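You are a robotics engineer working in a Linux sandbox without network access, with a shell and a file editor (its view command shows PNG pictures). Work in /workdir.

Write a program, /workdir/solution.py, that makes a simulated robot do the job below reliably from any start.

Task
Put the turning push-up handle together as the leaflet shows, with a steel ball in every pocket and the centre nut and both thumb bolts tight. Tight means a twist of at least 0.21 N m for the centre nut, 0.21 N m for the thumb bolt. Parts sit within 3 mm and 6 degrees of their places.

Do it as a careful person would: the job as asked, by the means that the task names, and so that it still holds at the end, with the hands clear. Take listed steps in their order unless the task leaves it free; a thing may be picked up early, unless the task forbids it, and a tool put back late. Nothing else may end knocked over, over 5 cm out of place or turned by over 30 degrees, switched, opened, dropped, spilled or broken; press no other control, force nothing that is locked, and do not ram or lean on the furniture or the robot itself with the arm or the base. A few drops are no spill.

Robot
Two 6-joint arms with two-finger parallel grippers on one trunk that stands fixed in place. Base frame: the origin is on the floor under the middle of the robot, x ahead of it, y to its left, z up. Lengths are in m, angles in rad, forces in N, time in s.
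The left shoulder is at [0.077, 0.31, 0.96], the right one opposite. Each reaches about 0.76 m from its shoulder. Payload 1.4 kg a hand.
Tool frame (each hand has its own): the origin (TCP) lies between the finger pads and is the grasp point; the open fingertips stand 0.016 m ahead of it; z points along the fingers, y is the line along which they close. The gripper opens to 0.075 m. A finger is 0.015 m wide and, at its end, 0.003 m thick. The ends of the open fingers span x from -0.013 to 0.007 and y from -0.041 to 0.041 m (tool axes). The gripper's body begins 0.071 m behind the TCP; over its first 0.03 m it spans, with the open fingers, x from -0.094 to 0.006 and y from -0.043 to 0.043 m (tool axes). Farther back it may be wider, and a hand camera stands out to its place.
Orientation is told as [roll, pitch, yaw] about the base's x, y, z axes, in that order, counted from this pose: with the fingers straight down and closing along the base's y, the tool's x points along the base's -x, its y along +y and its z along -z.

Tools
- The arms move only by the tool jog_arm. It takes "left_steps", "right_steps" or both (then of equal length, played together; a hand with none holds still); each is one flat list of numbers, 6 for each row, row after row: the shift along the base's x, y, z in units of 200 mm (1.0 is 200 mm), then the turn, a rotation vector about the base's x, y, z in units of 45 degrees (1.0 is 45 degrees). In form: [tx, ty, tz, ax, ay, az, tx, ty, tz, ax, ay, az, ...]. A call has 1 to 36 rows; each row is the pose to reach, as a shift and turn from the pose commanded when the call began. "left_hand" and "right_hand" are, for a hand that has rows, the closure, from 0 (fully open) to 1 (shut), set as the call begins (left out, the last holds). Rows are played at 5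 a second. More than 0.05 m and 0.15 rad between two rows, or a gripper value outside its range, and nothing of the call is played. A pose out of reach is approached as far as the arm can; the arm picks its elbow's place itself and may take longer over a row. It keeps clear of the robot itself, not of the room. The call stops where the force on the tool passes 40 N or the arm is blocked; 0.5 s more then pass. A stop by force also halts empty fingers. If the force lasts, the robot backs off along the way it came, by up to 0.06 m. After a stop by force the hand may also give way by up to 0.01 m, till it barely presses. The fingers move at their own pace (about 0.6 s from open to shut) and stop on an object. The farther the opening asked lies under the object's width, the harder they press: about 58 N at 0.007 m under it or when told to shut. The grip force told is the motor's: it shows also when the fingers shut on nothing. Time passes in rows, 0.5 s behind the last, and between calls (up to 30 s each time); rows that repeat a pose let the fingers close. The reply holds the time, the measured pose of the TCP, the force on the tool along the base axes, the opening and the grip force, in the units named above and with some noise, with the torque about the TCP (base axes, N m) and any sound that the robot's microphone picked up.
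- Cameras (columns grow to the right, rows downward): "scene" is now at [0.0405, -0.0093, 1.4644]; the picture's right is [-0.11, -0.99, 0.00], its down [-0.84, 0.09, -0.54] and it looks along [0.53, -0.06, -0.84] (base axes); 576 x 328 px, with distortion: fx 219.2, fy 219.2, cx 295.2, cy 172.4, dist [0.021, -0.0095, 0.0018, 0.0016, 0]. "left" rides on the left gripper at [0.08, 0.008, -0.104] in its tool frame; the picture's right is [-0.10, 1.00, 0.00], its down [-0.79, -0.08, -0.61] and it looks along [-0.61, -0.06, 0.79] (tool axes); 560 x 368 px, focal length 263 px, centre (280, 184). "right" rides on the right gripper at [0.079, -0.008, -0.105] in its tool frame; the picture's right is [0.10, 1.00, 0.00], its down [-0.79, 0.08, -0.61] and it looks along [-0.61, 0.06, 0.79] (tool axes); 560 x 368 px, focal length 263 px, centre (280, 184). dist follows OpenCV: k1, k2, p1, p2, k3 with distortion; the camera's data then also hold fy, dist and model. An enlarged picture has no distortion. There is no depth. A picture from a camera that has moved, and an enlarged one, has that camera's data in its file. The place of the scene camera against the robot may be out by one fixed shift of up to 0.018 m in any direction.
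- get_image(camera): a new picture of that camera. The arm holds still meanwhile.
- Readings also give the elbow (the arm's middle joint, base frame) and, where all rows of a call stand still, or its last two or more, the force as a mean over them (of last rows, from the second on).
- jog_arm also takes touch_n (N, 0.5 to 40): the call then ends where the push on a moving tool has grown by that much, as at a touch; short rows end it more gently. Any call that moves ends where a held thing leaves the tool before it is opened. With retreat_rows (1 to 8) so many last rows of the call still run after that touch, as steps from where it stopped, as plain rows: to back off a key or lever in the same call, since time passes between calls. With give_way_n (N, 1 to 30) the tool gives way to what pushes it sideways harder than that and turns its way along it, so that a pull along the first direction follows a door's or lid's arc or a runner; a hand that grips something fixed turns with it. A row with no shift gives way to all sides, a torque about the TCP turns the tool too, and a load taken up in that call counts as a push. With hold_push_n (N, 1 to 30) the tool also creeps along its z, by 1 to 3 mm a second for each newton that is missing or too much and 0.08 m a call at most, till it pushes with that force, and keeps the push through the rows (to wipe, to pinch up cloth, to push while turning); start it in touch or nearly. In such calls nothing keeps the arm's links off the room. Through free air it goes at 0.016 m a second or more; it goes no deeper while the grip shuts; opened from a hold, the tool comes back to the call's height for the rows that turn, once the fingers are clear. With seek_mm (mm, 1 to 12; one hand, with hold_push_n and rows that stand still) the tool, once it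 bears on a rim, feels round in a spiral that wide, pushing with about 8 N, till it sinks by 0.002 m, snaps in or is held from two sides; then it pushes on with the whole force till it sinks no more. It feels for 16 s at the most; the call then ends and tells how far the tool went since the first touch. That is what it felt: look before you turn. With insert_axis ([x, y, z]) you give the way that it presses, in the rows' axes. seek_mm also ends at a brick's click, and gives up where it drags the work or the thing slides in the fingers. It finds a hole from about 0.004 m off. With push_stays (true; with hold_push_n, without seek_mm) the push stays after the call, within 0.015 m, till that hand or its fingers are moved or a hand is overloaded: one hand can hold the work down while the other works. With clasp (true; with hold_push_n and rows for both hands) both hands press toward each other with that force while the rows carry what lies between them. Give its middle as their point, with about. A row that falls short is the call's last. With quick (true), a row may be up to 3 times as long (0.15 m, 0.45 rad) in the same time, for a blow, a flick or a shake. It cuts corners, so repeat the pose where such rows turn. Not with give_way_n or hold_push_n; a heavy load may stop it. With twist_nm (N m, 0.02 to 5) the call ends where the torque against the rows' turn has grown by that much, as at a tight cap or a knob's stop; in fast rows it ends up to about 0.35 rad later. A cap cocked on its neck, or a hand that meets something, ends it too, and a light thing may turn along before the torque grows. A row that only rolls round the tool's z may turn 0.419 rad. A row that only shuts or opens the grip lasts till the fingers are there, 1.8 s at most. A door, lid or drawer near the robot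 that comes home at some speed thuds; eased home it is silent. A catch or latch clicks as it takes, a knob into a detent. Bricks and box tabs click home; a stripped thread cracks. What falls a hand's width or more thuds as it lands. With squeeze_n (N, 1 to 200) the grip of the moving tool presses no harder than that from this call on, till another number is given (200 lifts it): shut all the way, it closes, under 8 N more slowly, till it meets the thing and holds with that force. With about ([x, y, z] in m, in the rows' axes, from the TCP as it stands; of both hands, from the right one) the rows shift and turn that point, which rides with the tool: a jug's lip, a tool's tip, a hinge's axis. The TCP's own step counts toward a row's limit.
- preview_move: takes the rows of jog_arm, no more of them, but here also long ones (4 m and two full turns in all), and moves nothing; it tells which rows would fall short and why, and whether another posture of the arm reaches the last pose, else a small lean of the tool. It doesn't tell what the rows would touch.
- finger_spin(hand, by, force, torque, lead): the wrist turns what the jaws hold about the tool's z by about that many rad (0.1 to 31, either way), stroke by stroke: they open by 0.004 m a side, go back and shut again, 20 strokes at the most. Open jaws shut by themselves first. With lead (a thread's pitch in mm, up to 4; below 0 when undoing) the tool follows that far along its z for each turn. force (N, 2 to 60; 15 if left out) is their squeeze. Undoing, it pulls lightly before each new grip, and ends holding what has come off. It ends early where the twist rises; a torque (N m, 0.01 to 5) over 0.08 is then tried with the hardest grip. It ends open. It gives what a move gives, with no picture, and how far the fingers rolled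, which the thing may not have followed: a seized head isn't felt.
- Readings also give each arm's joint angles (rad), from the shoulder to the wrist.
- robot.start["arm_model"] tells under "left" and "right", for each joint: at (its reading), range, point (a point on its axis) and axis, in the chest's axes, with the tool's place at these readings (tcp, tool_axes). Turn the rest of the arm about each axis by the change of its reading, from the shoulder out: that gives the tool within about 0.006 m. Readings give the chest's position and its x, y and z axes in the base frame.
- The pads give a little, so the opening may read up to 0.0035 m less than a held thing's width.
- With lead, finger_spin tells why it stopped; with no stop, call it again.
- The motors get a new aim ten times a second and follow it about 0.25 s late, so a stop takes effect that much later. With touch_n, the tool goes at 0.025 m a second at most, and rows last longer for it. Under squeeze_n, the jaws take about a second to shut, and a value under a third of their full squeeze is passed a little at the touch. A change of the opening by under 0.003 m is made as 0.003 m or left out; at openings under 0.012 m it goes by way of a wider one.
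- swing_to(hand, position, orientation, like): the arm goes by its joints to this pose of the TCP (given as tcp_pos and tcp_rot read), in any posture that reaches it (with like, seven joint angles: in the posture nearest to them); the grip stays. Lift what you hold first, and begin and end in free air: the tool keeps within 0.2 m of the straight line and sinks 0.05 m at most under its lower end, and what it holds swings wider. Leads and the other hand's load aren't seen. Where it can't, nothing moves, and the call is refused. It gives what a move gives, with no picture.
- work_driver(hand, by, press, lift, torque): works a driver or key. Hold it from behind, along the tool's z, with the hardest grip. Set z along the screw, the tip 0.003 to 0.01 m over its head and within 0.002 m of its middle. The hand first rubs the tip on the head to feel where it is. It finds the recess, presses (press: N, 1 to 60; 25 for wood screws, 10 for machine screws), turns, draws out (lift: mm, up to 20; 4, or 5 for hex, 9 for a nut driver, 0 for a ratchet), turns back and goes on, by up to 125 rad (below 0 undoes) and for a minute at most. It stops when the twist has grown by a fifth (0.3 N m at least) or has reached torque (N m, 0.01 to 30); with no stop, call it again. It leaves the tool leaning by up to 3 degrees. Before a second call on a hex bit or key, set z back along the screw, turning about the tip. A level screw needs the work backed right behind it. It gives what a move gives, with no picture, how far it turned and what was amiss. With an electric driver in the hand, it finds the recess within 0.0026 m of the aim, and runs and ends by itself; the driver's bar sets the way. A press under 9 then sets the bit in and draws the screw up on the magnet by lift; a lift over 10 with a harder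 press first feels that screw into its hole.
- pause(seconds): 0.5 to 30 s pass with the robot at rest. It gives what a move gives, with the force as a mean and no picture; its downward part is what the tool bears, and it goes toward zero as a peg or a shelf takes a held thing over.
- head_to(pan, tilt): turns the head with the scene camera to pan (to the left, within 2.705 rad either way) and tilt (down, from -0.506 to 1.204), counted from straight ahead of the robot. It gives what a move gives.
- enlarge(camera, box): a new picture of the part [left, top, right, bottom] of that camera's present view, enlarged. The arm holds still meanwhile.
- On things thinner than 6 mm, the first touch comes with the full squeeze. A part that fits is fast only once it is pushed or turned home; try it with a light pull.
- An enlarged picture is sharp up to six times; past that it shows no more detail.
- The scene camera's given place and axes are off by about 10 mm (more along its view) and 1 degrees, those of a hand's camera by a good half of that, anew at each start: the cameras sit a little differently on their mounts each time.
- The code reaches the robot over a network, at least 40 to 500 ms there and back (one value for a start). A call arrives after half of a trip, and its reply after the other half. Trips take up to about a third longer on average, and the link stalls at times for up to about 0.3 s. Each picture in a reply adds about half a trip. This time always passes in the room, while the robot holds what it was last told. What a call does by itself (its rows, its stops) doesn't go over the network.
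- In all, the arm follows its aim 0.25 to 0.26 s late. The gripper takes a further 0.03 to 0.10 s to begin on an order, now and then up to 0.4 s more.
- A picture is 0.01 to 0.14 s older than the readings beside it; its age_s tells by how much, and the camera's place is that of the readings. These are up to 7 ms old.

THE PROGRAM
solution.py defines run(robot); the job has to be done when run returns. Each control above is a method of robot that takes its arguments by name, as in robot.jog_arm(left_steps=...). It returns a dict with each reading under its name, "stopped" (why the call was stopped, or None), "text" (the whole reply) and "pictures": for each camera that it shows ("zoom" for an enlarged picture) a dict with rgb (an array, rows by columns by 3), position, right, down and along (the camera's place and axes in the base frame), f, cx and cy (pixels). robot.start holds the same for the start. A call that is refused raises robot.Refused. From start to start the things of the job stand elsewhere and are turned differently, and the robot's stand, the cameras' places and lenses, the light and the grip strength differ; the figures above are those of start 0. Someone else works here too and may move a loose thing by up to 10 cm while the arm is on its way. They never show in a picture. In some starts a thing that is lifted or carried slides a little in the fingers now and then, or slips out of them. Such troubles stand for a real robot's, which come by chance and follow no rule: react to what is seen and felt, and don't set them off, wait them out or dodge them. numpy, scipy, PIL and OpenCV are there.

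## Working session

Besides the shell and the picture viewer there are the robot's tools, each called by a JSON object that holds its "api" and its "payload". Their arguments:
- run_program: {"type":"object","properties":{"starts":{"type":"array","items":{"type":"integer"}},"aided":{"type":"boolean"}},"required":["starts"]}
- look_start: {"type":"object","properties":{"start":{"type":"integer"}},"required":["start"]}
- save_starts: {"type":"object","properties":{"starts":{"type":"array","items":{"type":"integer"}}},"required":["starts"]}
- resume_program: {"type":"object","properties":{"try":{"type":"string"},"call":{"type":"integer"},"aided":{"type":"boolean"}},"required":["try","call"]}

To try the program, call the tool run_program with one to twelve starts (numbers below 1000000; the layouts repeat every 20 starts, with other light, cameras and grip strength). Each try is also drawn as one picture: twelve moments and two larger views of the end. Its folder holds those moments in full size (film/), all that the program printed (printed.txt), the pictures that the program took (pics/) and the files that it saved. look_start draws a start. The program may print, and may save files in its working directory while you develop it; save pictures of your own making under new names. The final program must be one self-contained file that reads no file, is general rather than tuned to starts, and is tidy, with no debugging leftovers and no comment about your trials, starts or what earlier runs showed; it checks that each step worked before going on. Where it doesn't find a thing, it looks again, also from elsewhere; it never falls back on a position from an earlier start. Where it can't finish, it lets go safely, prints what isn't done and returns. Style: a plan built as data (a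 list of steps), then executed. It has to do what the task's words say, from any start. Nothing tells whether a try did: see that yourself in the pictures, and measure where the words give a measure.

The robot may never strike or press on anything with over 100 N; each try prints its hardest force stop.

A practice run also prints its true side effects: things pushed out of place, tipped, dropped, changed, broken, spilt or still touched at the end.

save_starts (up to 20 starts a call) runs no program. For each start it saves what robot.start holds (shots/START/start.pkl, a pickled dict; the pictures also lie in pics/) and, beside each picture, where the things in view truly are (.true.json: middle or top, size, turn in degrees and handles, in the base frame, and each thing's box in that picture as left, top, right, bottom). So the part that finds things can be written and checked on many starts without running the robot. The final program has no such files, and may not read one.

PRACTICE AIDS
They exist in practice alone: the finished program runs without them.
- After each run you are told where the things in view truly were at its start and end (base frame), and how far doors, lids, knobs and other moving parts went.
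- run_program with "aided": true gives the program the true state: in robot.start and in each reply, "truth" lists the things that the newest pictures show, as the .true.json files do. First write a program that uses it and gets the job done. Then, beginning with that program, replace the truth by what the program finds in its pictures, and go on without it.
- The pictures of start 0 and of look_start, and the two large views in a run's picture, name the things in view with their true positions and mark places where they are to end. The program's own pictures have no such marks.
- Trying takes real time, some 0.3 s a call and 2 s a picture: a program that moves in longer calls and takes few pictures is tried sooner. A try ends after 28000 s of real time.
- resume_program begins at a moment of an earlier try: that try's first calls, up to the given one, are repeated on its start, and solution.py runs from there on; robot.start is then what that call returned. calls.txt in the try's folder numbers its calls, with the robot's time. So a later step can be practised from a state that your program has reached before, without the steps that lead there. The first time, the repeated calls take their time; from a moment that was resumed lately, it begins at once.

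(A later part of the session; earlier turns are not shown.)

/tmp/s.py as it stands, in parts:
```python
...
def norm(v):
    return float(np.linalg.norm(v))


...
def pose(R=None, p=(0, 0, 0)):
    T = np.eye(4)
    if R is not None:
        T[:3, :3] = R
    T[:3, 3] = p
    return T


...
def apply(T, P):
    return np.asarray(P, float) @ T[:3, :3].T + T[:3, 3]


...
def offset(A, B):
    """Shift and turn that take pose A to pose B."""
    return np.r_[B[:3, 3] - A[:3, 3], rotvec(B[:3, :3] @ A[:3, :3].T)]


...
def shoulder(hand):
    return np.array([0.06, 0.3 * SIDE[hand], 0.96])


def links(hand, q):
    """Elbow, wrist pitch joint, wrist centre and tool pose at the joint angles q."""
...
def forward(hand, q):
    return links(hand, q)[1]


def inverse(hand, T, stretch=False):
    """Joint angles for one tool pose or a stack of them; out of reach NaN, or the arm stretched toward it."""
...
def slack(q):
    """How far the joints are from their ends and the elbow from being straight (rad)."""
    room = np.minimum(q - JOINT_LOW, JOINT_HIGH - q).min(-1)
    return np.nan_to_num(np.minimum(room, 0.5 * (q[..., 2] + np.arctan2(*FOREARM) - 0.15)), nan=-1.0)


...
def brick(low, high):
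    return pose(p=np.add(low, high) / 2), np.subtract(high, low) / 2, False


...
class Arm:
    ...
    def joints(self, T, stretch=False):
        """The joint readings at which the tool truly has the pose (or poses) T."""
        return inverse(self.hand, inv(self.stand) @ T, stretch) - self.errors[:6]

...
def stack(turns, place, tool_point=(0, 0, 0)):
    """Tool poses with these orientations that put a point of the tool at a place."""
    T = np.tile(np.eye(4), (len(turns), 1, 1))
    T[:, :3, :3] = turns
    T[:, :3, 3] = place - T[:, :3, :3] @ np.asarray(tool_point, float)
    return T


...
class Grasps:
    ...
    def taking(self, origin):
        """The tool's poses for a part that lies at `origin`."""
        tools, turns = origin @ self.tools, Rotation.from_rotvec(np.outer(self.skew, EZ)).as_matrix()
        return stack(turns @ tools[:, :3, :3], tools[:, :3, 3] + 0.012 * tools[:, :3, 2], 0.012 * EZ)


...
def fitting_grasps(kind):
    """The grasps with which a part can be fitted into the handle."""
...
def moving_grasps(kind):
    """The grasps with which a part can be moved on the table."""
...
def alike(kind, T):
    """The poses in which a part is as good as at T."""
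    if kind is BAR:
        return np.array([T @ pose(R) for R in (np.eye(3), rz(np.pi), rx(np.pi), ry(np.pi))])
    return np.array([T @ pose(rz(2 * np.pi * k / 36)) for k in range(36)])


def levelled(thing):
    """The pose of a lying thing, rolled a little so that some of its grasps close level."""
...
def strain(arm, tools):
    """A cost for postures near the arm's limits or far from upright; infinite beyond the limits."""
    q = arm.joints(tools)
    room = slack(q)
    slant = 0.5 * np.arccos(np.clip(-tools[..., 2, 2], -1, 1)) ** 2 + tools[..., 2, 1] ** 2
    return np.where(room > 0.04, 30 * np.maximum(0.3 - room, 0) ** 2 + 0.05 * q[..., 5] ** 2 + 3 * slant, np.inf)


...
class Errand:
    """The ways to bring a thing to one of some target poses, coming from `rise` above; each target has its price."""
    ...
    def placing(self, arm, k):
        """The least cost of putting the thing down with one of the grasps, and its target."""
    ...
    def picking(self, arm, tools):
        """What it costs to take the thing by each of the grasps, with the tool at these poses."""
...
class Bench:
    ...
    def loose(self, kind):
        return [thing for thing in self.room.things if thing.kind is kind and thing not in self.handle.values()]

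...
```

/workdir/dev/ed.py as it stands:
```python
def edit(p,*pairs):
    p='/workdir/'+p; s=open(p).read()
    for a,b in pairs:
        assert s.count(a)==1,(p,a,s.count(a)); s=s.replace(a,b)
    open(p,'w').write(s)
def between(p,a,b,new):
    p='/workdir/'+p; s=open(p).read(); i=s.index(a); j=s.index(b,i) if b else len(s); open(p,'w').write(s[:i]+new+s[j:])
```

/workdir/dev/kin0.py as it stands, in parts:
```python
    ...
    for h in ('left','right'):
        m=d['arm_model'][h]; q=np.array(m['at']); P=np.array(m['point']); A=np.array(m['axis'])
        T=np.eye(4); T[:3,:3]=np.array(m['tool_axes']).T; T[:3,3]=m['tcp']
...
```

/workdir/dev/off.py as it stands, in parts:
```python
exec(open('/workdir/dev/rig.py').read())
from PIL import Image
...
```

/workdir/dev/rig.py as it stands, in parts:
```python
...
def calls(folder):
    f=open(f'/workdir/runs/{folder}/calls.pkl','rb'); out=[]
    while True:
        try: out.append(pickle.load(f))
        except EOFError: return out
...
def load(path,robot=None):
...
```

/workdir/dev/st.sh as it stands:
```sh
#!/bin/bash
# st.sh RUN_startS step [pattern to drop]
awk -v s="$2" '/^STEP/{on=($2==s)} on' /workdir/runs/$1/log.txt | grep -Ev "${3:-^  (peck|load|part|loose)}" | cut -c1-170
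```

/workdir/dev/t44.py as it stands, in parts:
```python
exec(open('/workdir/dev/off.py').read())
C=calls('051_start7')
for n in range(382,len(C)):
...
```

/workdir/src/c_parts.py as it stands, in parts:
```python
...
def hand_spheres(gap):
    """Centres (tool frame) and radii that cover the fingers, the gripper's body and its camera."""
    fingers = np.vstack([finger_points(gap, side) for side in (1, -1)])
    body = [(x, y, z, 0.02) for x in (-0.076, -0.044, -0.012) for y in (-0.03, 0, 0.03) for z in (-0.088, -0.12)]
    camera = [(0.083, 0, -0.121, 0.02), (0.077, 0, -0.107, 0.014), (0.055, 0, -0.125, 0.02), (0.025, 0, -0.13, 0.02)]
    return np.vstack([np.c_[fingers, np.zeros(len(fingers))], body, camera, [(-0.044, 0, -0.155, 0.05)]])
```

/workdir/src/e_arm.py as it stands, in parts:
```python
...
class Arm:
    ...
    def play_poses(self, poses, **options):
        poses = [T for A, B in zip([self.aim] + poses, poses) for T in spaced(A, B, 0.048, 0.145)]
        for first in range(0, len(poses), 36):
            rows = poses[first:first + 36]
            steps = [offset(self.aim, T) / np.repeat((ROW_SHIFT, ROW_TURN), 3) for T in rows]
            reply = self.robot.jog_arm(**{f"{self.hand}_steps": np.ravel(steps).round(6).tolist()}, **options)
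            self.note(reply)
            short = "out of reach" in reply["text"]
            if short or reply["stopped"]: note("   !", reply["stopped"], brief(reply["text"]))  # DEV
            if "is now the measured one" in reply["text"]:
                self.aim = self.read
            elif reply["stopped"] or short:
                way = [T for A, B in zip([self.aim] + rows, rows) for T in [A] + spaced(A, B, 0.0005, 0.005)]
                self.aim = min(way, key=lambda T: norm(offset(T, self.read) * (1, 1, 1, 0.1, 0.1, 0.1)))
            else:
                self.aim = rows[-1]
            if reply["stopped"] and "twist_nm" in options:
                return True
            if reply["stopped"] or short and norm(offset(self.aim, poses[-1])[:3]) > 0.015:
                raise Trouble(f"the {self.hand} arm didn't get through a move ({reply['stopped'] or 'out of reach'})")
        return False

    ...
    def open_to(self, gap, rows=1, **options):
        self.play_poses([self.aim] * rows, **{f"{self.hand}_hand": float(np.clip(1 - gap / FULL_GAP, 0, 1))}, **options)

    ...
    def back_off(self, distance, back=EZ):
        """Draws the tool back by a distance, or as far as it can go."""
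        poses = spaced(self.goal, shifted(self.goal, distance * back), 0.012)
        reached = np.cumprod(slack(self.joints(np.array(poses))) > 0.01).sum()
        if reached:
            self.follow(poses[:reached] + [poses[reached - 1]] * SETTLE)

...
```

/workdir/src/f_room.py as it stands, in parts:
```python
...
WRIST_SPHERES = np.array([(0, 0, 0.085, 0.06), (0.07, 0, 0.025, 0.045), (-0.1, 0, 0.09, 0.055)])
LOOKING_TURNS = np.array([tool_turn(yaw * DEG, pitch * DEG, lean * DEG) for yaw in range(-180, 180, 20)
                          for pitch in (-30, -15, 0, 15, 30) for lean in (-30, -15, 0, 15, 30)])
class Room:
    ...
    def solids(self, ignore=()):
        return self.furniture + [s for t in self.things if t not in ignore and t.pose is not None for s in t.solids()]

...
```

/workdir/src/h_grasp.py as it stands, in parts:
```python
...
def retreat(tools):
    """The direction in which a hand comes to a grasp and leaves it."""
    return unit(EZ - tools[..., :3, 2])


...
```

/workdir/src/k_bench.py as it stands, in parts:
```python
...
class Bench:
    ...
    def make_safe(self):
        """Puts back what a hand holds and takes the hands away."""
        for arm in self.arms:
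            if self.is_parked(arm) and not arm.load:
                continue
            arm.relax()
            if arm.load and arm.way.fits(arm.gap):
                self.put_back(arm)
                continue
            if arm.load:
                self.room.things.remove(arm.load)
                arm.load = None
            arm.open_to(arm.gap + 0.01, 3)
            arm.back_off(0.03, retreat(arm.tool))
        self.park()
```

{"api": "run_program", "payload": {"starts": [0], "aided": true}}

```text
start 0: the program ran to its end; ended at 140 s after 542 calls; force stops 0; side effects: none; picture: runs/055_start0/film.png
truly, at the start (base frame, m): handle base middle [0.496, -0.056, 0.767], turned -178.0 degrees; steel ball middle [0.523, 0.119, 0.748], turned -114.0 degrees; steel ball middle [0.511, 0.298, 0.748], turned -3.0 degrees; steel ball middle [0.358, 0.175, 0.748], turned 97.0 degrees; steel ball middle [0.592, 0.349, 0.748], turned -9.0 degrees; steel ball middle [0.381, -0.101, 0.748], turned -12.0 degrees; bronze bush middle [0.564, 0.273, 0.753], turned -140.0 degrees; turning disc middle [0.393, -0.304, 0.753], turned -101.0 degrees; grip bar middle [0.69, -0.342, 0.756], turned 179.0 degrees; upright middle [0.359, 0.226, 0.77], turned -38.0 degrees; upright middle [0.372, 0.315, 0.77], turned -49.0 degrees; centre nut middle [0.546, 0.215, 0.748], turned 9.0 degrees; thumb bolt middle [0.535, -0.245, 0.749], turned -174.0 degrees; thumb bolt middle [0.703, -0.183, 0.749], turned 167.0 degrees; pencil middle [0.42, 0.7, 0.964], turned -100.0 degrees; top accessory chest drawer middle [0.465, 0.82, 0.863], slid to 0.0 (shut 0.0, open 0.375)
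truly, at the end (base frame, m): handle base middle [0.496, -0.056, 0.767], turned -178.0 degrees; steel ball middle [0.511, 0.298, 0.748], turned -3.0 degrees; steel ball middle [0.358, 0.175, 0.748], turned 97.0 degrees; steel ball middle [0.592, 0.349, 0.748], turned -9.0 degrees; bronze bush middle [0.564, 0.273, 0.753], turned -140.0 degrees; turning disc middle [0.393, -0.304, 0.753], turned -101.0 degrees; grip bar middle [0.69, -0.342, 0.756], turned 179.0 degrees; upright middle [0.359, 0.226, 0.77], turned -38.0 degrees; upright middle [0.372, 0.315, 0.77], turned -49.0 degrees; centre nut middle [0.546, 0.215, 0.748], turned 9.0 degrees; thumb bolt middle [0.535, -0.245, 0.749], turned -174.0 degrees; thumb bolt middle [0.703, -0.183, 0.749], turned 167.0 degrees; pencil middle [0.42, 0.7, 0.964], turned -100.0 degrees; yellow plug middle [0.405, -0.611, 0.747], turned 1.0 degrees; green plug middle [0.477, -0.641, 0.747], turned 1.0 degrees
truly, parts that move: top accessory chest drawer slides from 0 (shut) to 375 (open) mm: 0 at the start, 0 to 0 on the way, 0 at the end
```

```bash
cd /workdir; python - <<'E'
import pickle,collections,re
O=pickle.load(open('runs/055_start0/prev.pkl','rb'))
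c=collections.Counter(re.sub(r'[-\d.]+','#',r)[:260] for h,q,r in O)
for k,v in c.most_common(8): print(v,k)
E
```

```text
256 every row is in reach
84 right hand would fall short: row # (row #: the arm would meet the robot's body; short by # m and # rad; no clear posture reaches the last pose from here)
39 right hand would fall short: row # (row #: the arm would meet the robot's body; short by # m and # rad; no clear posture reaches the last pose from here; it does with the tool turned by [#, #, #] rad about the base axes)
31 right hand would fall short: row # (row #: joint # at its end (# is at the shoulder); short by # m and # rad; another posture of the arm reaches the last pose)
28 left hand would fall short: row # (row #: the arm would meet the robot's body; short by # m and # rad; no clear posture reaches the last pose from here)
20 right hand would fall short: row #, # (row #: the arm would meet the robot's body; short by # m and # rad; no clear posture reaches the last pose from here)
12 right hand would fall short: row # (row #: joint # at its end (# is at the shoulder); short by # m and # rad; no clear posture reaches the last pose from here; it does with the tool turned by [#, #, #] rad about the base axes)
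10 left hand would fall short: row # (row #: the arm would meet the robot's body; short by # m and # rad; no clear posture reaches the last pose from here; it does with the tool turned by [#, #, #] rad about the base axes)
```

```bash
cd /workdir; cat > dev/t45.py <<'E'
exec(open('/workdir/dev/rig.py').read())
from scipy.optimize import differential_evolution
O=pickle.load(open('runs/055_start0/prev.pkl','rb'))
D=[(h,q,'body' in r) for h,q,r in O if 'body' in r or 'every row' in r]
print(collections.Counter(r[r.index('joint'):][:8] for h,q,r in O if 'joint' in r))
X=np.array([np.vstack([links(h,q)[0],links(h,q)[1][:3,3]])*(1,SIDE[h],1) for h,q,_ in D]); y=np.array([d[2] for d in D]); Q=np.array([q*(SIDE[h],1,1,1,1,1) for h,q,_ in D])
r=np.linalg.norm(X[:,:,:2],axis=2)
for i,n in enumerate(('elbow','wp','wc','tcp')): print(n,'min radius among free',np.sort(r[~y,i])[:6].round(3))
e=r[:,0]
rest=y&(e>.17); print(y.sum(),rest.sum())
for k in np.flatnonzero(rest)[np.argsort(-r[rest].min(1))][:14]: print(Q[k].round(2),X[k].round(2).tolist())
print('free, nearest')
for k in np.flatnonzero(~y)[np.argsort(r[~y].min(1))][:8]: print(Q[k].round(2),X[k].round(2).tolist())
print('joint end'); 
for h,q,rr in [o for o in O if 'at its end' in o[2]][:6]: print(h,q.round(2),rr[30:90])
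E
python dev/t45.py
```

```text
Counter({'joint 6 ': 56, 'joint 4 ': 15, 'joint 4,': 1})
elbow min radius among free [0.132 0.134 0.141 0.145 0.149 0.149]
wp min radius among free [0.06  0.065 0.086 0.089 0.089 0.108]
wc min radius among free [0.058 0.071 0.073 0.086 0.09  0.093]
tcp min radius among free [0.127 0.129 0.136 0.136 0.136 0.138]
200 141
[ 0.02 -0.67  0.81 -0.31  0.33 -0.07] [[-0.08, 0.3, 1.17], [0.17, 0.3, 1.19], [0.18, 0.3, 1.12], [0.16, 0.25, 0.96]]
[-0.49 -0.61  1.38 -1.15 -0.29 -0.98] [[-0.06, 0.36, 1.18], [0.14, 0.26, 1.05], [0.16, 0.25, 0.98], [0.19, 0.22, 0.81]]
[-0.92  0.38  0.67 -0.89  0.04  0.68] [[0.13, 0.21, 1.21], [0.24, 0.07, 1.02], [0.23, 0.08, 0.95], [0.21, 0.14, 0.79]]
[-0.9  -0.41  0.93 -0.47 -0.19  0.09] [[0.01, 0.37, 1.2], [0.16, 0.18, 1.13], [0.16, 0.18, 1.06], [0.15, 0.24, 0.9]]
[-0.89 -0.27  1.12 -1.13  0.06 -0.04] [[0.03, 0.34, 1.21], [0.16, 0.18, 1.07], [0.17, 0.16, 1.0], [0.18, 0.16, 0.83]]
[-0.95  0.09  0.91 -0.61 -0.12  1.16] [[0.09, 0.26, 1.22], [0.19, 0.12, 1.05], [0.18, 0.14, 0.98], [0.18, 0.23, 0.84]]
[-0.85  0.26  0.91 -1.1  -0.06 -0.79] [[0.12, 0.23, 1.22], [0.22, 0.12, 1.01], [0.21, 0.12, 0.94], [0.17, 0.14, 0.77]]
[-0.54 -0.01  0.89 -0.76  0.28 -0.91] [[0.07, 0.29, 1.22], [0.25, 0.19, 1.07], [0.24, 0.19, 1.0], [0.16, 0.15, 0.85]]
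[-1.05 -1.1   1.42 -0.73  0.26  1.78] [[-0.05, 0.49, 1.08], [0.08, 0.27, 1.06], [0.09, 0.24, 0.99], [0.13, 0.18, 0.84]]
[-2.33 -0.5   1.22 -0.13  0.62 -0.78] [[0.13, 0.38, 1.19], [-0.02, 0.22, 1.08], [0.01, 0.24, 1.01], [0.16, 0.23, 0.93]]
[-1.    0.67  0.63 -0.44 -0.22  0.62] [[0.16, 0.15, 1.17], [0.23, 0.04, 0.95], [0.2, 0.09, 0.9], [0.17, 0.24, 0.82]]
[-1.   -0.21  1.04 -1.    0.22 -0.36] [[0.04, 0.33, 1.22], [0.15, 0.15, 1.08], [0.16, 0.14, 1.0], [0.2, 0.18, 0.84]]
[-0.96  0.55  0.98 -2.33 -0.58 -0.6 ] [[0.15, 0.17, 1.18], [0.19, 0.11, 0.94], [0.22, 0.07, 0.89], [0.21, -0.04, 0.76]]
[-1.06  0.55  0.55 -1.42 -0.37 -1.07] [[0.14, 0.16, 1.19], [0.22, 0.02, 0.99], [0.23, -0.0, 0.92], [0.27, -0.02, 0.76]]
free, nearest
[-1.71  0.5   0.24 -0.65 -0.74  0.79] [[0.04, 0.15, 1.19], [0.01, -0.06, 1.07], [0.01, -0.06, 1.0], [0.15, -0.04, 0.9]]
[-1.57  0.24  0.5  -0.13 -0.43  0.12] [[0.06, 0.22, 1.22], [0.06, -0.0, 1.09], [0.06, 0.04, 1.03], [0.13, 0.16, 0.94]]
[-1.58 -0.08  0.9  -1.5  -0.57 -0.35] [[0.06, 0.3, 1.22], [0.06, 0.09, 1.08], [0.06, 0.04, 1.03], [0.14, -0.02, 0.89]]
[-1.62 -0.21  0.9  -1.24 -0.79 -0.72] [[0.06, 0.34, 1.22], [0.05, 0.11, 1.11], [0.05, 0.07, 1.05], [0.14, 0.02, 0.91]]
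[-1.5   0.06  0.59 -0.43 -0.4  -0.27] [[0.06, 0.26, 1.22], [0.08, 0.03, 1.12], [0.08, 0.05, 1.05], [0.13, 0.13, 0.91]]
[-1.49  0.24  0.32 -0.61 -0.34 -0.1 ] [[0.07, 0.22, 1.22], [0.09, -0.02, 1.14], [0.09, -0.02, 1.06], [0.13, 0.02, 0.9]]
[-1.48  0.31  0.49 -1.65 -0.17 -0.21] [[0.07, 0.2, 1.21], [0.09, -0.01, 1.08], [0.09, -0.07, 1.03], [0.12, -0.16, 0.88]]
[-1.4   0.09  0.59 -0.54 -0.03  0.66] [[0.07, 0.26, 1.22], [0.11, 0.03, 1.12], [0.11, 0.04, 1.04], [0.13, 0.1, 0.88]]
joint end
right [ 1.3   0.91  0.03 -1.26 -0.88  1.69] ow 6 (row 6: joint 6 at its end (1 is at the shoulder); shor
right [ 1.53  0.27  0.14 -0.65 -0.22  1.52] ow 6 (row 6: joint 6 at its end (1 is at the shoulder); shor
right [ 1.57  0.68 -0.22 -0.64 -0.65  1.89] ow 5, 6 (row 5: joint 6 at its end (1 is at the shoulder); s
right [ 1.01  0.9  -0.93 -0.08  0.39  1.78] ow 6 (row 6: joint 4 at its end (1 is at the shoulder); shor
right [ 1.01  0.16  0.71 -0.96 -0.59  1.81] ow 6 (row 6: joint 6 at its end (1 is at the shoulder); shor
right [ 1.29  0.45  0.16 -0.98 -0.38  1.98] ow 6 (row 6: joint 6 at its end (1 is at the shoulder); shor
```

```bash
cd /workdir; sed -n 112,128p src/a_geometry.py; cat > dev/t46.py <<'E'
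exec(open('/workdir/dev/rig.py').read())
O=pickle.load(open('runs/055_start0/prev.pkl','rb'))
for h in ('right','left'):
  for key in ('joint 6','joint 4','every row'):
    Q=np.array([q for hh,q,r in O if key in r and hh==h])
    if len(Q): print(h,key,len(Q),Q.min(0).round(2),Q.max(0).round(2))
for hh,q,r in [o for o in O if 'joint 6' in o[2]][6:16]: print(hh,q.round(2),r[28:44],r[r.index('short by'):][:80])
for hh,q,r in [o for o in O if 'joint 4' in o[2]][:6]: print(hh,q.round(2),r[28:44],r[r.index('short by'):][:80])
C=calls('051_start7'); print([(j['range']) for j in C[0][2]['arm_model']['right']['joints']] if 'joints' in C[0][2]['arm_model']['right'] else C[0][2]['arm_model']['right'])
E
python dev/t46.py | cut -c1-900; grep -h "out of reach" runs/05[1-4]*/log.txt | grep -v "body" | cut -c1-200 | head -5
```

```text
def standing(xy, yaw=0.0, z=TABLE_Z):
    return pose(rz(yaw), (xy[0], xy[1], z))


# ---------------------------------------------------------------- arm kinematics

SIDE = {"left": 1, "right": -1}
DOWN = np.diag([-1.0, 1.0, -1.0])
UPPER_ARM, FOREARM, WRIST = 0.264, (0.245, 0.06), 0.074
HAND = np.array([-0.044, 0, -0.1663])
JOINT_LOW = np.array([-2.5, -1.536, -1.536, -3.107, -1.536, -2.059])
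JOINT_HIGH = np.array([2.5, 2.059, 1.483, -0.035, 1.536, 2.059])


def shoulder(hand):
    return np.array([0.06, 0.3 * SIDE[hand], 0.96])
right joint 6 48 [ 0.97 -0.35 -0.71 -1.84 -0.91  1.19] [ 2.04  1.21  1.12 -0.14  0.81  2.  ]
right joint 4 15 [ 0.91  0.03 -1.01 -1.4  -0.87  1.26] [ 1.71  1.26  0.33 -0.08  0.93  1.86]
right every row 198 [-0.1  -0.87 -0.98 -2.18 -0.94 -1.96] [ 1.71  1.22  1.16 -0.09  0.89  1.7 ]
left joint 6 8 [-1.67 -0.66 -0.09 -1.19 -0.6  -1.97] [-0.98  0.7   1.06 -0.08  0.79 -1.47]
left joint 4 1 [-1.2   0.91 -0.79 -0.18  0.59 -1.75] [-1.2   0.91 -0.79 -0.18  0.59 -1.75]
left every row 58 [-1.43 -0.64 -1.02 -1.67 -0.8  -1.64] [-0.04  1.38  1.1  -0.08  0.92  2.02]
right [ 1.35  0.32  0.56 -0.86 -0.33  1.97]  row 5, 6 (row 5 short by 0.042 m and 2.199 rad; no clear posture reaches the last pose from here
right [ 1.01  0.51  0.04 -0.17  0.77  1.83]  row 6 (row 6: j short by 0.05 m and 2.67 rad; another posture of the arm reaches the last pose)
right [ 1.79 -0.02  0.96 -1.24 -0.66  1.74]  row 5, 6 (row 5 short by 0.042 m and 2.217 rad; no clear posture reaches the last pose from here
right [ 1.45  0.87 -0.33 -0.18 -0.17  1.24]  row 6 (row 6: j short by 0.061 m and 2.635 rad; no clear posture reaches the last pose from here
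right [ 1.53  1.01 -0.36 -0.59 -0.69  1.8 ]  row 5, 6 (row 5 short by 0.068 m and 2.251 rad; no clear posture reaches the last pose from here
right [ 1.66  0.68  0.81 -1.84 -0.81  1.92]  row 5, 6 (row 5 short by 0.051 m and 2.147 rad; no clear posture reaches the last pose from here
right [ 1.29  0.32  0.14 -0.61  0.38  1.5 ]  row 6 (row 6: j short by 0.061 m and 2.635 rad; another posture of the arm reaches the last pose
right [ 2.04 -0.35  1.   -0.38 -0.69  1.74]  row 5, 6 (row 5 short by 0.021 m and 1.833 rad; no clear posture reaches the last pose from here
right [ 1.57 -0.04  0.86 -0.6  -0.59  1.2 ]  row 6 (row 6: j short by 0.023 m and 2.164 rad; another posture of the arm reaches the last pose
right [ 1.    0.13  1.12 -1.69  0.24  1.81]  row 6 (row 6: j short by 0.037 m and 2.199 rad; no clear posture reaches the last pose from here
right [ 1.01  0.9  -0.93 -0.08  0.39  1.78]  row 6 (row 6: j short by 0.093 m and 3.491 rad; another posture of the arm reaches the last pose
right [ 0.91  0.03  0.33 -0.19  0.93  1.86]  row 6 (row 6: j short by 0.046 m and 3.037 rad; another posture of the arm reaches the last pose
right [ 1.63  0.36  0.16 -0.66 -0.79  1.73]  row 6 (row 6: j short by 0.114 m and 4.311 rad; another posture of the arm reaches the last pose
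right [ 1.47  0.61 -0.37 -0.55 -0.42  1.38]  row 6 (row 6: j short by 0.131 m and 4.538 rad; another posture of the arm reaches the last pose
right [ 1.17  0.66 -0.57 -0.53  0.41  1.49]  row 6 (row 6: j short by 0.117 m and 3.979 rad; another posture of the arm reaches the last pose
right [ 1.7   1.26 -0.84 -0.59 -0.71  1.82]  row 5, 6 (row 5 short by 0.182 m and 4.904 rad; no clear posture reaches the last pose from here
{'at': [-0.18535, 0.12374, 0.0, 1.79333, 1.22749, 1.58668, -0.18204], 'range': [[-2.58309, 3.01942], [-1.53589, 2.05949], [0.0, 0.0], [0.03491, 3.05433], [-1.53589, 1.53589], [0.03491, 3.10669], [-2.05949, 2.05949]], 'point': [[0.06, -0.3, -0.0409], [0.0797, -0.3037, 0.0], [0.0797, -0.3037, 0.0], [0.1117, -0.3097, 0.262], [0.3582, -0.3559, 0.2353], [0.3968, -0.3632, 0.1612], [0.3578, -0.3564, 0.126]], 'axis': [[0.0, 0.0, 1.0], [0.1844, 0.9829, 0.0], [0.0, 0.0, 0.0], [0.1844, 0.9829, 0.0], [0.1844, 0.9829, 0.0], [-0.9829, 0.1844, 0.0029], [-0.0058, -0.015, -0.9999]], 'slides': [False, False, False, False, False, False, False], 'tcp': [0.313, -0.3582, -0.0048], 'tool_axes': [[-1.0, 0.0034, 0.0058], [0.0033, 0.9999, -0.015], [-0.0058, -0.015, -0.9999]]}
tighten the first bolt: the bolt is out of reach
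tighten the first bolt: the bolt is out of reach
tighten the first bolt: the bolt is out of reach
tighten the first bolt: the bolt is out of reach
tighten the first bolt: the bolt is out of reach
```

```bash
cd /workdir; grep -n "def hand_spheres" -A22 src/c_parts.py; cat > dev/t45.py <<'E'
exec(open('/workdir/dev/rig.py').read())
from scipy.optimize import differential_evolution
O=pickle.load(open('runs/055_start0/prev.pkl','rb'))
D=[(h,q,'body' in r) for h,q,r in O if ('body' in r or 'every row' in r) and norm(offset(PARKED[h],forward(h,q))[3:])<2.9 and (('row 6 (' in r and 'row 5' not in r) or 'every' in r)]
D.append(('right',np.array([1.215,1.206,.63-np.pi/2,0,0,0]),True)); C=calls('051_start7'); r=C[417][2]
D[-1]=('right',inverse('right',pose(Rotation.from_euler('xyz',r['right_tcp_rot']).as_matrix()@DOWN,np.array(r['right_tcp_pos'])-(.005,0,0))),True)
y=np.array([d[2] for d in D]); S=hand_spheres(.075)
def pts(h,q):
    P,T=links(h,q); s=shoulder(h)
    arm=np.vstack([np.linspace(s,P[0],5)[2:],np.linspace(P[0],P[1],5)[1:],P[2]])
    return np.vstack([arm,apply(T,S[:,:3])])*(1,SIDE[h],1)
X=np.array([pts(h,q) for h,q,_ in D]); print(X.shape,y.sum())
def gap(p):
    xb,yb,zb,ru,rf,rw=p
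    d=np.linalg.norm(np.maximum(np.stack([X[...,0]-xb,abs(X[...,1])-yb,X[...,2]-zb],-1),0),axis=-1)
    return (d-np.r_[[ru]*3,[rf]*3,[rw]*2,S[:,3]])
def loss(p):
    g=gap(p).min(1); return np.logaddexp(0,np.where(y,g,-g)/.004).mean()
r=differential_evolution(loss,[(0,.2),(0,.45),(.85,1.1),(0,.1),(0,.1),(0,.1)],seed=0,maxiter=80); g=gap(r.x).min(1)
print(r.x,r.fun,((g<0)!=y).sum(),len(y),g[-1])
print('body but gap',np.sort(g[y])[-12:]); print('free but gap',np.sort(g[~y])[:12])
for k in np.flatnonzero(y)[np.argsort(-g[y])][:6]: print(D[k][0],D[k][1].round(2),X[k][[2,6,7]].round(2).tolist(),forward(*D[k][:2])[:3,3])
E
python dev/t45.py
```

```text
184:def hand_spheres(gap):
185-    """Centres (tool frame) and radii that cover the fingers, the gripper's body and its camera."""
186-    fingers = np.vstack([finger_points(gap, side) for side in (1, -1)])
187-    body = [(x, y, z, 0.02) for x in (-0.076, -0.044, -0.012) for y in (-0.03, 0, 0.03) for z in (-0.088, -0.12)]
188-    camera = [(0.083, 0, -0.121, 0.02), (0.077, 0, -0.107, 0.014), (0.055, 0, -0.125, 0.02), (0.025, 0, -0.13, 0.02)]
189-    return np.vstack([np.c_[fingers, np.zeros(len(fingers))], body, camera, [(-0.044, 0, -0.155, 0.05)]])
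(372, 151, 3) 147
[0.162 0.362 0.861 0.075 0.052 0.034] 0.32063286989364786 79 372 -0.0005586329030819008
body but gap [0.    0.    0.    0.    0.    0.    0.    0.    0.    0.042 0.067 0.088]
free but gap [-0.012 -0.005 -0.002 -0.002  0.     0.     0.     0.     0.001  0.001  0.001  0.002]
right [ 1.56 -0.82  0.91 -0.64 -0.63 -0.61] [[0.06, 0.47, 1.14], [0.06, 0.22, 1.18], [0.06, 0.18, 1.12]] [ 0.139 -0.138  0.97 ]
right [-0.02 -0.67  0.81 -0.31  0.33 -0.07] [[-0.08, 0.3, 1.17], [0.17, 0.3, 1.19], [0.18, 0.3, 1.12]] [ 0.164 -0.246  0.958]
right [ 1.26 -0.55  0.86 -0.17 -0.45 -1.51] [[0.02, 0.41, 1.18], [0.1, 0.17, 1.17], [0.1, 0.18, 1.09]] [ 0.121 -0.217  0.927]
right [ 1.21  0.77 -0.18 -0.5   0.33 -0.41] [[0.13, 0.11, 1.15], [0.21, -0.11, 1.06], [0.21, -0.11, 0.99]] [0.128 0.082 0.843]
right [ 1.15  0.74 -0.19 -0.63  0.31 -0.91] [[0.14, 0.12, 1.16], [0.24, -0.1, 1.08], [0.24, -0.11, 1.01]] [0.16  0.127 0.858]
right [ 1.41  0.52  0.28 -1.03  0.29  1.75] [[0.08, 0.15, 1.19], [0.12, -0.06, 1.06], [0.12, -0.08, 0.98]] [0.121 0.125 0.819]
```

```bash
cd /workdir; cat >> dev/t45.py <<'E'
print('---')
tx=np.array([forward(h,q)[0,3] for h,q,_ in D]); 
def sd(X,xb,yb,zb):
    d=np.stack([X[...,0]-xb,abs(X[...,1])-yb,X[...,2]-zb],-1)
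    return np.linalg.norm(np.maximum(d,0),axis=-1)+np.minimum(d.max(-1),0)
def gap(p):
    return np.concatenate([sd(X[:,:8],p[0],p[1],p[2])-p[3],sd(X[:,8:],p[4],p[5],p[6])-S[:,3]],1)
r=differential_evolution(loss,[(0,.2),(0,.25),(.85,1.1),(0,.1),(0,.2),(0,.45),(.85,1.1)],seed=0,maxiter=100); g=gap(r.x).min(1)
print(r.x,r.fun,((g<0)!=y).sum(),len(y),g[-1])
print('body but gap',np.sort(g[y])[-12:]); print('free but gap',np.sort(g[~y])[:12])
E
python dev/t45.py | sed -n '/---/,$p'
```

```text
---
[0.    0.25  1.1   0.055 0.163 0.356 0.858] 0.09719911195493439 9 372 -0.0006282915213345446
body but gap [-0.004 -0.004 -0.003 -0.003 -0.001 -0.001 -0.001 -0.001 -0.     0.004  0.008  0.042]
free but gap [-0.008 -0.006 -0.004 -0.003 -0.001 -0.001  0.001  0.001  0.001  0.001  0.003  0.003]
```

```bash
cd /workdir; cat > /tmp/e4.py <<'E'
exec(open('/workdir/dev/ed.py').read())
edit('src/f_room.py',
('''LOOKING_TURNS =''','''TRUNK = [brick((-0.2, -0.36, 0), (0.165, 0.36, 0.86)), brick((-0.2, -0.22, 0), (0.05, 0.22, 1.1))]
LOOKING_TURNS ='''),
('''        return self.furniture + [s for t in self.things if t not in ignore and t.pose is not None for s in t.solids()]''',
'''        things = [thing for thing in self.things if thing not in ignore and thing.pose is not None]
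        return TRUNK + self.furniture + [solid for thing in things for solid in thing.solids()]'''))
edit('src/e_arm.py',
('''        for first in range(0, len(poses), 36):
            rows = poses[first:first + 36]
''','''        end = poses[-1]
        while poses:
            count = sum(1 for _ in itertools.takewhile(lambda T: norm(offset(self.aim, T)[3:]) < 2.8, poses[:36]))
            rows, poses = poses[:count], poses[count:]
'''),('norm(offset(self.aim, poses[-1])[:3])','norm(offset(self.aim, end)[:3])'))
edit('src/k_bench.py',
('''            arm.open_to(arm.gap + 0.01, 3)
            arm.back_off(0.03, retreat(arm.tool))
''','''            arm.open_to(arm.gap + 0.01, 3)
            with contextlib.suppress(Trouble):
                arm.back_off(0.03, retreat(arm.tool))
'''))
E
python /tmp/e4.py; dev/st.sh 051_start8 16 '^  (peck|part|loose|load|LOOK)' | cut -c1-200 | head -20;  dev/st.sh 051_start8 19 | cut -c1-200 | head -20; sed -n 1,150p src/h_grasp.py
```

```text
STEP 16 put the bar on the uprights @call 659 t=1445
 take bar [ 0.683 -0.216  0.756] right cost 3.41 [34, 34] [30. 41.] 0
 take bar [0.37  0.035 0.756] left cost 1.06 [10, 20] [32.5 46.5] 0
  pair 0.89 224 [ 1.5 -1.1  0.6  0.4  0.3  1.6]
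  bar [ 55.   -9.1 -57.4] 2.5
  pair 0.87 196 [ 0.3 -2.1 -0.3  0.1  0.4 -6.1]
   ! stopped in row 7 (left hand): the arm was blocked (hand on something outside); the commanded pose is now the measured one stops so far: 1 | stopped in row 7 (left ha
put the bar on the uprights: the left arm didn't get through a move (stopped in row 7 (left hand): the arm was blocked (hand on something outside); the commanded pose is 
  survey base [0.508 0.18  0.752] weak {} missing [] built 12
 take bar [0.426 0.476 0.756] left cost 1.04 [10, 20] [32.5 46.5] 0
  pair 0.9 202 [ 0.1 -0.   0.4  0.5 -0.  -7.9]
  bar [-2.4 -0.2 -1. ] 0.1
  CHECK bar 0.95 1.1
  TRUTH base[0,0,27] bush[0,0,25] disc[-1,0,41] bar[-2,-1,108] upright[20,50,75] upright[-22,-51,75] nut[0,0,46]
STEP 19 put the second bolt in @call 1189 t=2935
put the second bolt in: the bolt can't be taken so as to fit it
  survey base [0.512 0.181 0.752] weak {} missing [] built 14
put the second bolt in: the bolt can't be taken so as to fit it
  survey base [0.512 0.181 0.752] weak {} missing [] built 14
put the second bolt in: the bolt can't be taken so as to fit it
  survey base [0.512 0.181 0.752] weak {} missing [] built 14
put the second bolt in: the bolt can't be taken so as to fit it
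  survey base [0.512 0.181 0.752] weak {} missing [] built 14
put the second bolt in: the bolt can't be taken so as to fit it
  survey base [0.512 0.181 0.752] weak {} missing [] built 14
put the second bolt in: the bolt can't be taken so as to fit it
  survey base [0.512 0.181 0.752] weak {} missing [] built 14
put the second bolt in: the bolt can't be taken so as to fit it
  TRUTH base[0,0,27] bush[0,0,25] disc[1,0,41] bar[2,1,108] upright[35,44,75] upright[-32,-43,75] nut[0,0,46] bolt[-33,-44,86]
FAILED 19 put the second bolt in
# ---------------------------------------------------------------- choosing grasps

SPARE = 0.014       # by how much the fingers open wider than the thing they take


@dataclass(eq=False)
class Grasps:
    tools: np.ndarray       # the tool's poses in the part's frame
    width: np.ndarray
    opening: np.ndarray
    skew: np.ndarray        # by how much the closing fingers turn the lying part about the vertical

    def __add__(self, other):
        return Grasps(*(np.concatenate(pair) for pair in zip(vars(self).values(), vars(other).values())))

    def taking(self, origin):
        """The tool's poses for a part that lies at `origin`."""
        tools, turns = origin @ self.tools, Rotation.from_rotvec(np.outer(self.skew, EZ)).as_matrix()
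        return stack(turns @ tools[:, :3, :3], tools[:, :3, 3] + 0.012 * tools[:, :3, 2], 0.012 * EZ)


def pinch_point(depth):
    """The point between the pads that lies `depth` behind the fingertips."""
    return np.array([0.0005, 0, 0.016 - depth])


def pinches(kind, point, width, depth, yaws, pitches, leans=(0,), rolls=(0,), spare=SPARE, skew=0):
    """Grasps with a point of the part `depth` behind the fingertips. The angles, in degrees, are those of
    tool_turn and a roll about the part's x."""
    turns = [rx(roll * DEG) @ tool_turn(*np.multiply(angles, DEG))
             for roll, *angles in itertools.product(rolls, yaws, pitches, leans)]
    tools, spheres = stack(np.array(turns), point, pinch_point(depth)), hand_spheres(width + 0.003)
    P = np.einsum("nij,kj->nki", tools[:, :3, :3], spheres[:, :3]) + tools[:, None, :3, 3]
    tools = tools[(distance_to(kind.solids, P) - spheres[:, 3]).min(1) > -0.0005]
    return Grasps(tools, *(np.full(len(tools), value) for value in (width, width + spare, skew * DEG)))


@functools.cache
def fitting_grasps(kind):
    """The grasps with which a part can be fitted into the handle."""
    round_about, pitches = range(0, 360, 15), range(-30, 41, 10)
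    if kind is BALL:
        return pinches(kind, (0, 0, 0), 0.016, 0.0045, round_about, pitches, (-15, 0, 15))
    if kind is BUSH:
        return pinches(kind, (0, 0, 0.017), 0.02, 0.009, round_about, pitches)
    if kind is NUT:
        return pinches(kind, (0, 0, 0.011), 0.03, 0.006, range(0, 360, 60), pitches)
    if kind is UPRIGHT:
        return pinches(kind, (0, 0, 0.042), 0.022, 0.011, round_about, pitches)
    if kind is DISC:
        return (pinches(kind, (SOCKET_X, 0, 0.019), 0.032, 0.007, round_about, pitches)
                + pinches(kind, (-SOCKET_X, 0, 0.019), 0.032, 0.007, round_about, pitches))
    if kind is BAR:
        return pinches(kind, (0, 0, 0), 0.0325, 0.008, (0, 180), pitches, rolls=range(0, 360, 10))
    return pinches(kind, (0, 0, 0.085), 0.029, 0.007, range(0, 360, 10), (-55, -60, -65, -70))


@functools.cache
def moving_grasps(kind):
    """The grasps with which a part can be moved on the table."""
    round_about, pitches = range(0, 360, 10), np.arange(-62.5, 63, 2.5)
    if kind is BOLT:
        steep, flat = ([side * (90 + slant) for slant in pitches if (abs(slant) < 30) == upright for side in (1, -1)]
                       for upright in (True, False))
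        sets = [pinches(kind, (0, 0, 0.085), 0.029, 0.006, round_about, steep + flat),
                pinches(kind, (0, 0, 0.0832), 0.0157, -0.005, round_about, (0,), (90, -90))]
        sets += [pinches(kind, (0, 0, 0.0865), 0.029, 0.003, round_about, flat, skew=skew) for skew in (-15, 0, 15)]
        for depth, slants in ((0.004, steep[::4] + steep[1::4]), (0.001, flat)):
            sets.append(pinches(kind, (0, 0, 0.062), 0.006, depth, round_about, slants))
            sets += [pinches(kind, (0, 0, 0.048), 0.006, depth, round_about, slants, spare=0.026, skew=side * skew)
                     for skew in (20, 35, 45, 55) for side in (1, -1)]
    elif kind is BAR:
        sets = [pinches(kind, (x, 0, 0), width, 0.005, (0, 180), pitches, rolls=round_about, spare=0.011)
                for x, width in ((-0.034, 0.03), (-0.02, 0.032), (0, 0.0325), (0.02, 0.032), (0.034, 0.03))]
        sets += [pinches(kind, (x, 0, 0), 0.032, 0.007, (0, 180), pitches, rolls=round_about, spare=0.02, skew=skew)
                 for x in (-0.025, 0, 0.025) for skew in (-20, 20)]
    else:
        point, width, depth, step = {BALL: ((0, 0, 0), 0.016, 0.004, 5), BUSH: ((0, 0, 0.017), 0.02, 0.007, 10),
                                     NUT: ((0, 0, 0.011), 0.03, 0.005, 30), UPRIGHT: ((0, 0, 0.042), 0.022, 0.008, 10),
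                                     DISC: ((SOCKET_X, 0, 0.019), 0.032, 0.007, 10)}[kind]
        sets = [fitting_grasps(kind), pinches(kind, point, width, depth, range(0, 360, step), pitches, spare=0.01)]
    return sum(sets[1:], sets[0])


def alike(kind, T):
    """The poses in which a part is as good as at T."""
    if kind is BAR:
        return np.array([T @ pose(R) for R in (np.eye(3), rz(np.pi), rx(np.pi), ry(np.pi))])
    return np.array([T @ pose(rz(2 * np.pi * k / 36)) for k in range(36)])


def levelled(thing):
    """The pose of a lying thing, rolled a little so that some of its grasps close level."""
    if abs(thing.axis[2]) > 0.5:
        return thing.pose
    across = thing.pose[:3, 1]
    roll = np.arctan2(-across[2], np.cross(thing.axis, across)[2])
    return turned(thing.pose, wrap(roll, 10 * DEG) * thing.axis, thing.middle)


def retreat(tools):
    """The direction in which a hand comes to a grasp and leaves it."""
    return unit(EZ - tools[..., :3, 2])


def strain(arm, tools):
    """A cost for postures near the arm's limits or far from upright; infinite beyond the limits."""
    q = arm.joints(tools)
    room = slack(q)
    slant = 0.5 * np.arccos(np.clip(-tools[..., 2, 2], -1, 1)) ** 2 + tools[..., 2, 1] ** 2
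    return np.where(room > 0.04, 30 * np.maximum(0.3 - room, 0) ** 2 + 0.05 * q[..., 5] ** 2 + 3 * slant, np.inf)


def crowding(gaps, least=0.0):
    return np.where(gaps > least, np.maximum(1 - gaps / 0.006, 0) ** 2 + 0.3 * np.maximum(1 - gaps / 0.012, 0), np.inf)


@dataclass(eq=False)
class Way:
    """How an arm takes a thing from where it lies and brings it to a target."""
    cost: float
    arm: Arm
    thing: Thing
    tool: np.ndarray        # where the tool takes it
    grasp: np.ndarray       # the tool's pose in the thing's frame, once it is held
    width: float
    opening: float
    skew: float
    target: np.ndarray

    def fits(self, gap):
        """Whether fingers that have shut to this gap hold the thing."""
        return -min(0.005, 0.58 * self.width) < gap - self.width < 0.005 + 0.02 * abs(self.skew)


class Errand:
    """The ways to bring a thing to one of some target poses, coming from `rise` above; each target has its price."""

    def __init__(self, room, thing, grasps, targets, rise, prices=0.0):
        self.room, self.thing, self.grasps = room, thing, grasps
        self.targets, self.rise, self.prices, self.known = targets, rise, prices, {}

    def placing(self, arm, k):
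        """The least cost of putting the thing down with one of the grasps, and its target."""
        if (arm, k) not in self.known:
            tools = self.targets @ self.grasps.tools[k]
            cost = self.prices + np.maximum(strain(arm, tools), strain(arm, all_shifted(tools, self.rise * EZ)))
            chosen = np.flatnonzero(np.isfinite(cost))
            gaps = [self.room.clearance(arm, all_shifted(tools[chosen], up * EZ), self.grasps.width[k] + 0.008,
                                        [self.thing]) for up in (0, self.rise / 2)] if len(chosen) else [[]]
```

View /workdir/runs/051_start8/film.png

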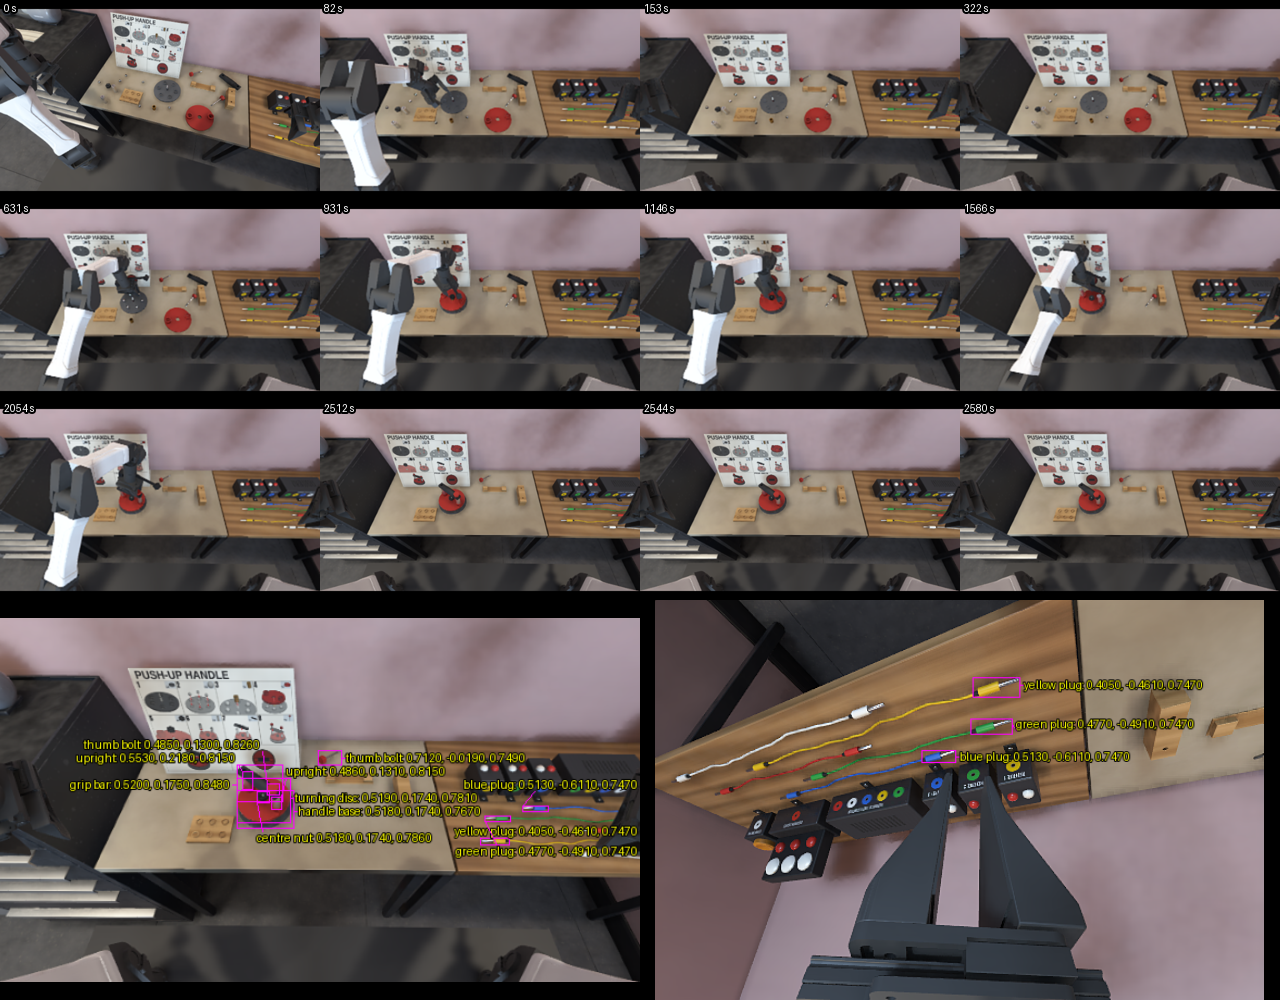

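```bash
cd /workdir; cat > dev/t47.py <<'E'
exec(open('/workdir/dev/off.py').read())
b=load('runs/051_start8/step19.pkl'); bar=b.handle['bar']; room=b.room
bolt=b.loose(BOLT)[0]; print(bolt.middle,bolt.axis,'hole',apply(bar.pose,(-SOCKET_X,0,0)))
targets=alike(BOLT,bar.pose@pose(p=(-SOCKET_X,0,-.022)))
E=Errand(room,bolt,fitting_grasps(BOLT),targets,.05)
for a in b.arms:
    print(a.hand,'place',min(E.placing(a,k)[0] for k in range(0,len(E.grasps.tools),9)))
    for g in (fitting_grasps(BOLT),moving_grasps(BOLT)):
        e=Errand(room,bolt,g,targets,.05); T=g.taking(levelled(bolt)); print('  pick',e.picking(a,T).min(),np.isfinite(strain(a,T)).sum(),slack(a.joints(T)).max())
print([(f[0][:3,3].round(3),f[1].round(3)) for f in room.furniture])
b0=load('runs/051_start8/step1.pkl'); print([(t.middle,t.axis) for t in b0.loose(BOLT)],b0.handle['base'].middle)
E
python dev/t47.py; dev/st.sh 051_start8 16 '^  (part|loose)' | cut -c1-120 | sed -n 4,60p | grep -v "peck" | head -30; dev/st.sh 051_start8 16 | grep -c peck;  dev/st.sh 051_start8 17
```

```text
[ 0.705 -0.011  0.749] [-0.669  0.732  0.125] hole [0.546 0.225 0.847]
left place 1.5120872890616743
  pick inf 3 0.1275152571704305
  pick inf 1549 0.5014885411229968
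right place inf
  pick inf 29 0.42619078925402637
  pick inf 2054 0.445000591624145
[(array([1.283, 0.138, 1.74 ]), array([0.5, 2. , 1. ])), (array([0.868, 1.388, 0.855]), array([0.67 , 0.748, 0.115])), (array([ 1.024, -1.125,  0.785]), array([0.525, 0.738, 0.045])), (array([0.714, 0.305, 0.879]), array([0.016, 0.214, 0.16 ])), (array([0.709, 0.305, 0.741]), array([0.075, 0.214, 0.002]))]
[(array([ 0.513, -0.154,  0.749]), array([ 0.726, -0.675,  0.133])), (array([ 0.697, -0.011,  0.749]), array([-0.662,  0.739,  0.125]))] [0.515 0.135 0.752]
 take bar [0.37  0.035 0.756] left cost 1.06 [10, 20] [32.5 46.5] 0
  load 0.91 220 [  -4.    -2.2    0.5  -97.1 -117.3  -22.9] 0.0321
  load 0.93 219 [ 0.1  0.1 -0.2 -2.2 -1.9 -1.2] 0.0321
  LOOK bar at [ 69.3 -11.4  10.1] err fwd/side/up [-1.7 -0.8 -0.2] sight 35 tilt 26.1
  pair 0.89 224 [ 1.5 -1.1  0.6  0.4  0.3  1.6]
  load 0.88 229 [ -0.2  -0.1   0.3 -12.5  -2.   -2. ] 0.0324
  load 0.91 228 [  0.1   0.4   2.2 -54.2 -82.3   4. ] 0.0324
  load 0.91 236 [  0.1   0.2   2.7 -14.  -17.8  16.9] 0.0324
  bar [ 55.   -9.1 -57.4] 2.5
  load 0.92 234 [  0.    0.1  -0.3  -7.9 -31.4  -4.4] 0.0319
  pair 0.87 196 [ 0.3 -2.1 -0.3  0.1  0.4 -6.1]
   ! stopped in row 7 (left hand): the arm was blocked (hand on something outside); the commanded pose is now the measur
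put the bar on the uprights: the left arm didn't get through a move (stopped in row 7 (left hand): the arm was blocked (
  load 0.9 235 [ 0.1 -0.1 -0.1 -4.4 39.9  0.8] 0.0319
  survey base [0.508 0.18  0.752] weak {} missing [] built 12
 take bar [0.426 0.476 0.756] left cost 1.04 [10, 20] [32.5 46.5] 0
  load 0.87 253 [-0.1  0.1  0.2 12.6 -6.7  5.1] 0.0319
  load 0.85 253 [  0.    0.   -0.9   2.7  72.4 -12.9] 0.0319
  LOOK bar at [-8.1  1.3 20.7] err fwd/side/up [-0.3 -0.1  0.4] sight 33 tilt 176.3
  pair 0.9 202 [ 0.1 -0.   0.4  0.5 -0.  -7.9]
  load 0.87 255 [ 0.1  0.1 -0.   2.2  5.8  0. ] 0.0321
  load 0.87 255 [-0.1 -0.   0.   2.9 -8.1  1.8] 0.0321
  load 0.92 260 [-0.3  0.1  0.9 16.1 34.6  4.9] 0.0324
  bar [-2.4 -0.2 -1. ] 0.1
  CHECK bar 0.95 1.1
  TRUTH base[0,0,27] bush[0,0,25] disc[-1,0,41] bar[-2,-1,108] upright[20,50,75] upright[-22,-51,75] nut[0,0,46]
0
STEP 17 put the first bolt in @call 804 t=1884
 take bolt [ 0.522 -0.156  0.749] right cost 2.64 [15, 15] [ 6. 20.] 0
 take bolt [ 0.359 -0.156  0.749] left cost 2.01 [27, 55] [29. 43.] 0
  LOOK bolt at [-6.   0.   8.8] err fwd/side/up [ 0.6 -0.2  0. ] sight 12 tilt 0.7
  LOOK bolt at [ 0.8  3.1 -0.9] err fwd/side/up [ 0.4 -0.4 -0.1] sight 12 tilt 0.9
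  LOOK bolt at [-1.  -0.2 -1.3] err fwd/side/up [ 0.8  0.1 -0.5] sight 11 tilt 0.8
  LOOK bolt at [ 0.1  1.  -3. ] err fwd/side/up [ 0.6 -0.  -1.2] sight 11 tilt 0.9
  LOOK bolt at [-0.9 -4.  -1.6] err fwd/side/up [ 1.6 -0.7 -0.8] sight 11 tilt 1.6
  LOOK bolt at [ 0.   2.6 -1.7] err fwd/side/up [ 0.1 -0.3 -0.9] sight 10 tilt 2.5
  LOOK bolt at [-2.4  0.4 -1.4] err fwd/side/up [ 0.2  0.1 -0.6] sight 11 tilt 0.8
  LOOK bolt at [-0.1  0.1 -3.8] err fwd/side/up [-0.4  0.3 -1. ] sight 11 tilt 0.9
  LOOK bolt at [-0.2  1.1 -6.2] err fwd/side/up [ 0.5  0.8 -1.4] sight 12 tilt 0.8
  CHECK ('bolt', 1) 0.87 0.9
  TRUTH base[0,0,27] bush[0,0,25] disc[-1,0,41] bar[-1,-1,108] upright[20,50,75] upright[-22,-51,75] nut[0,0,46] bolt[-22,-51,90]
```

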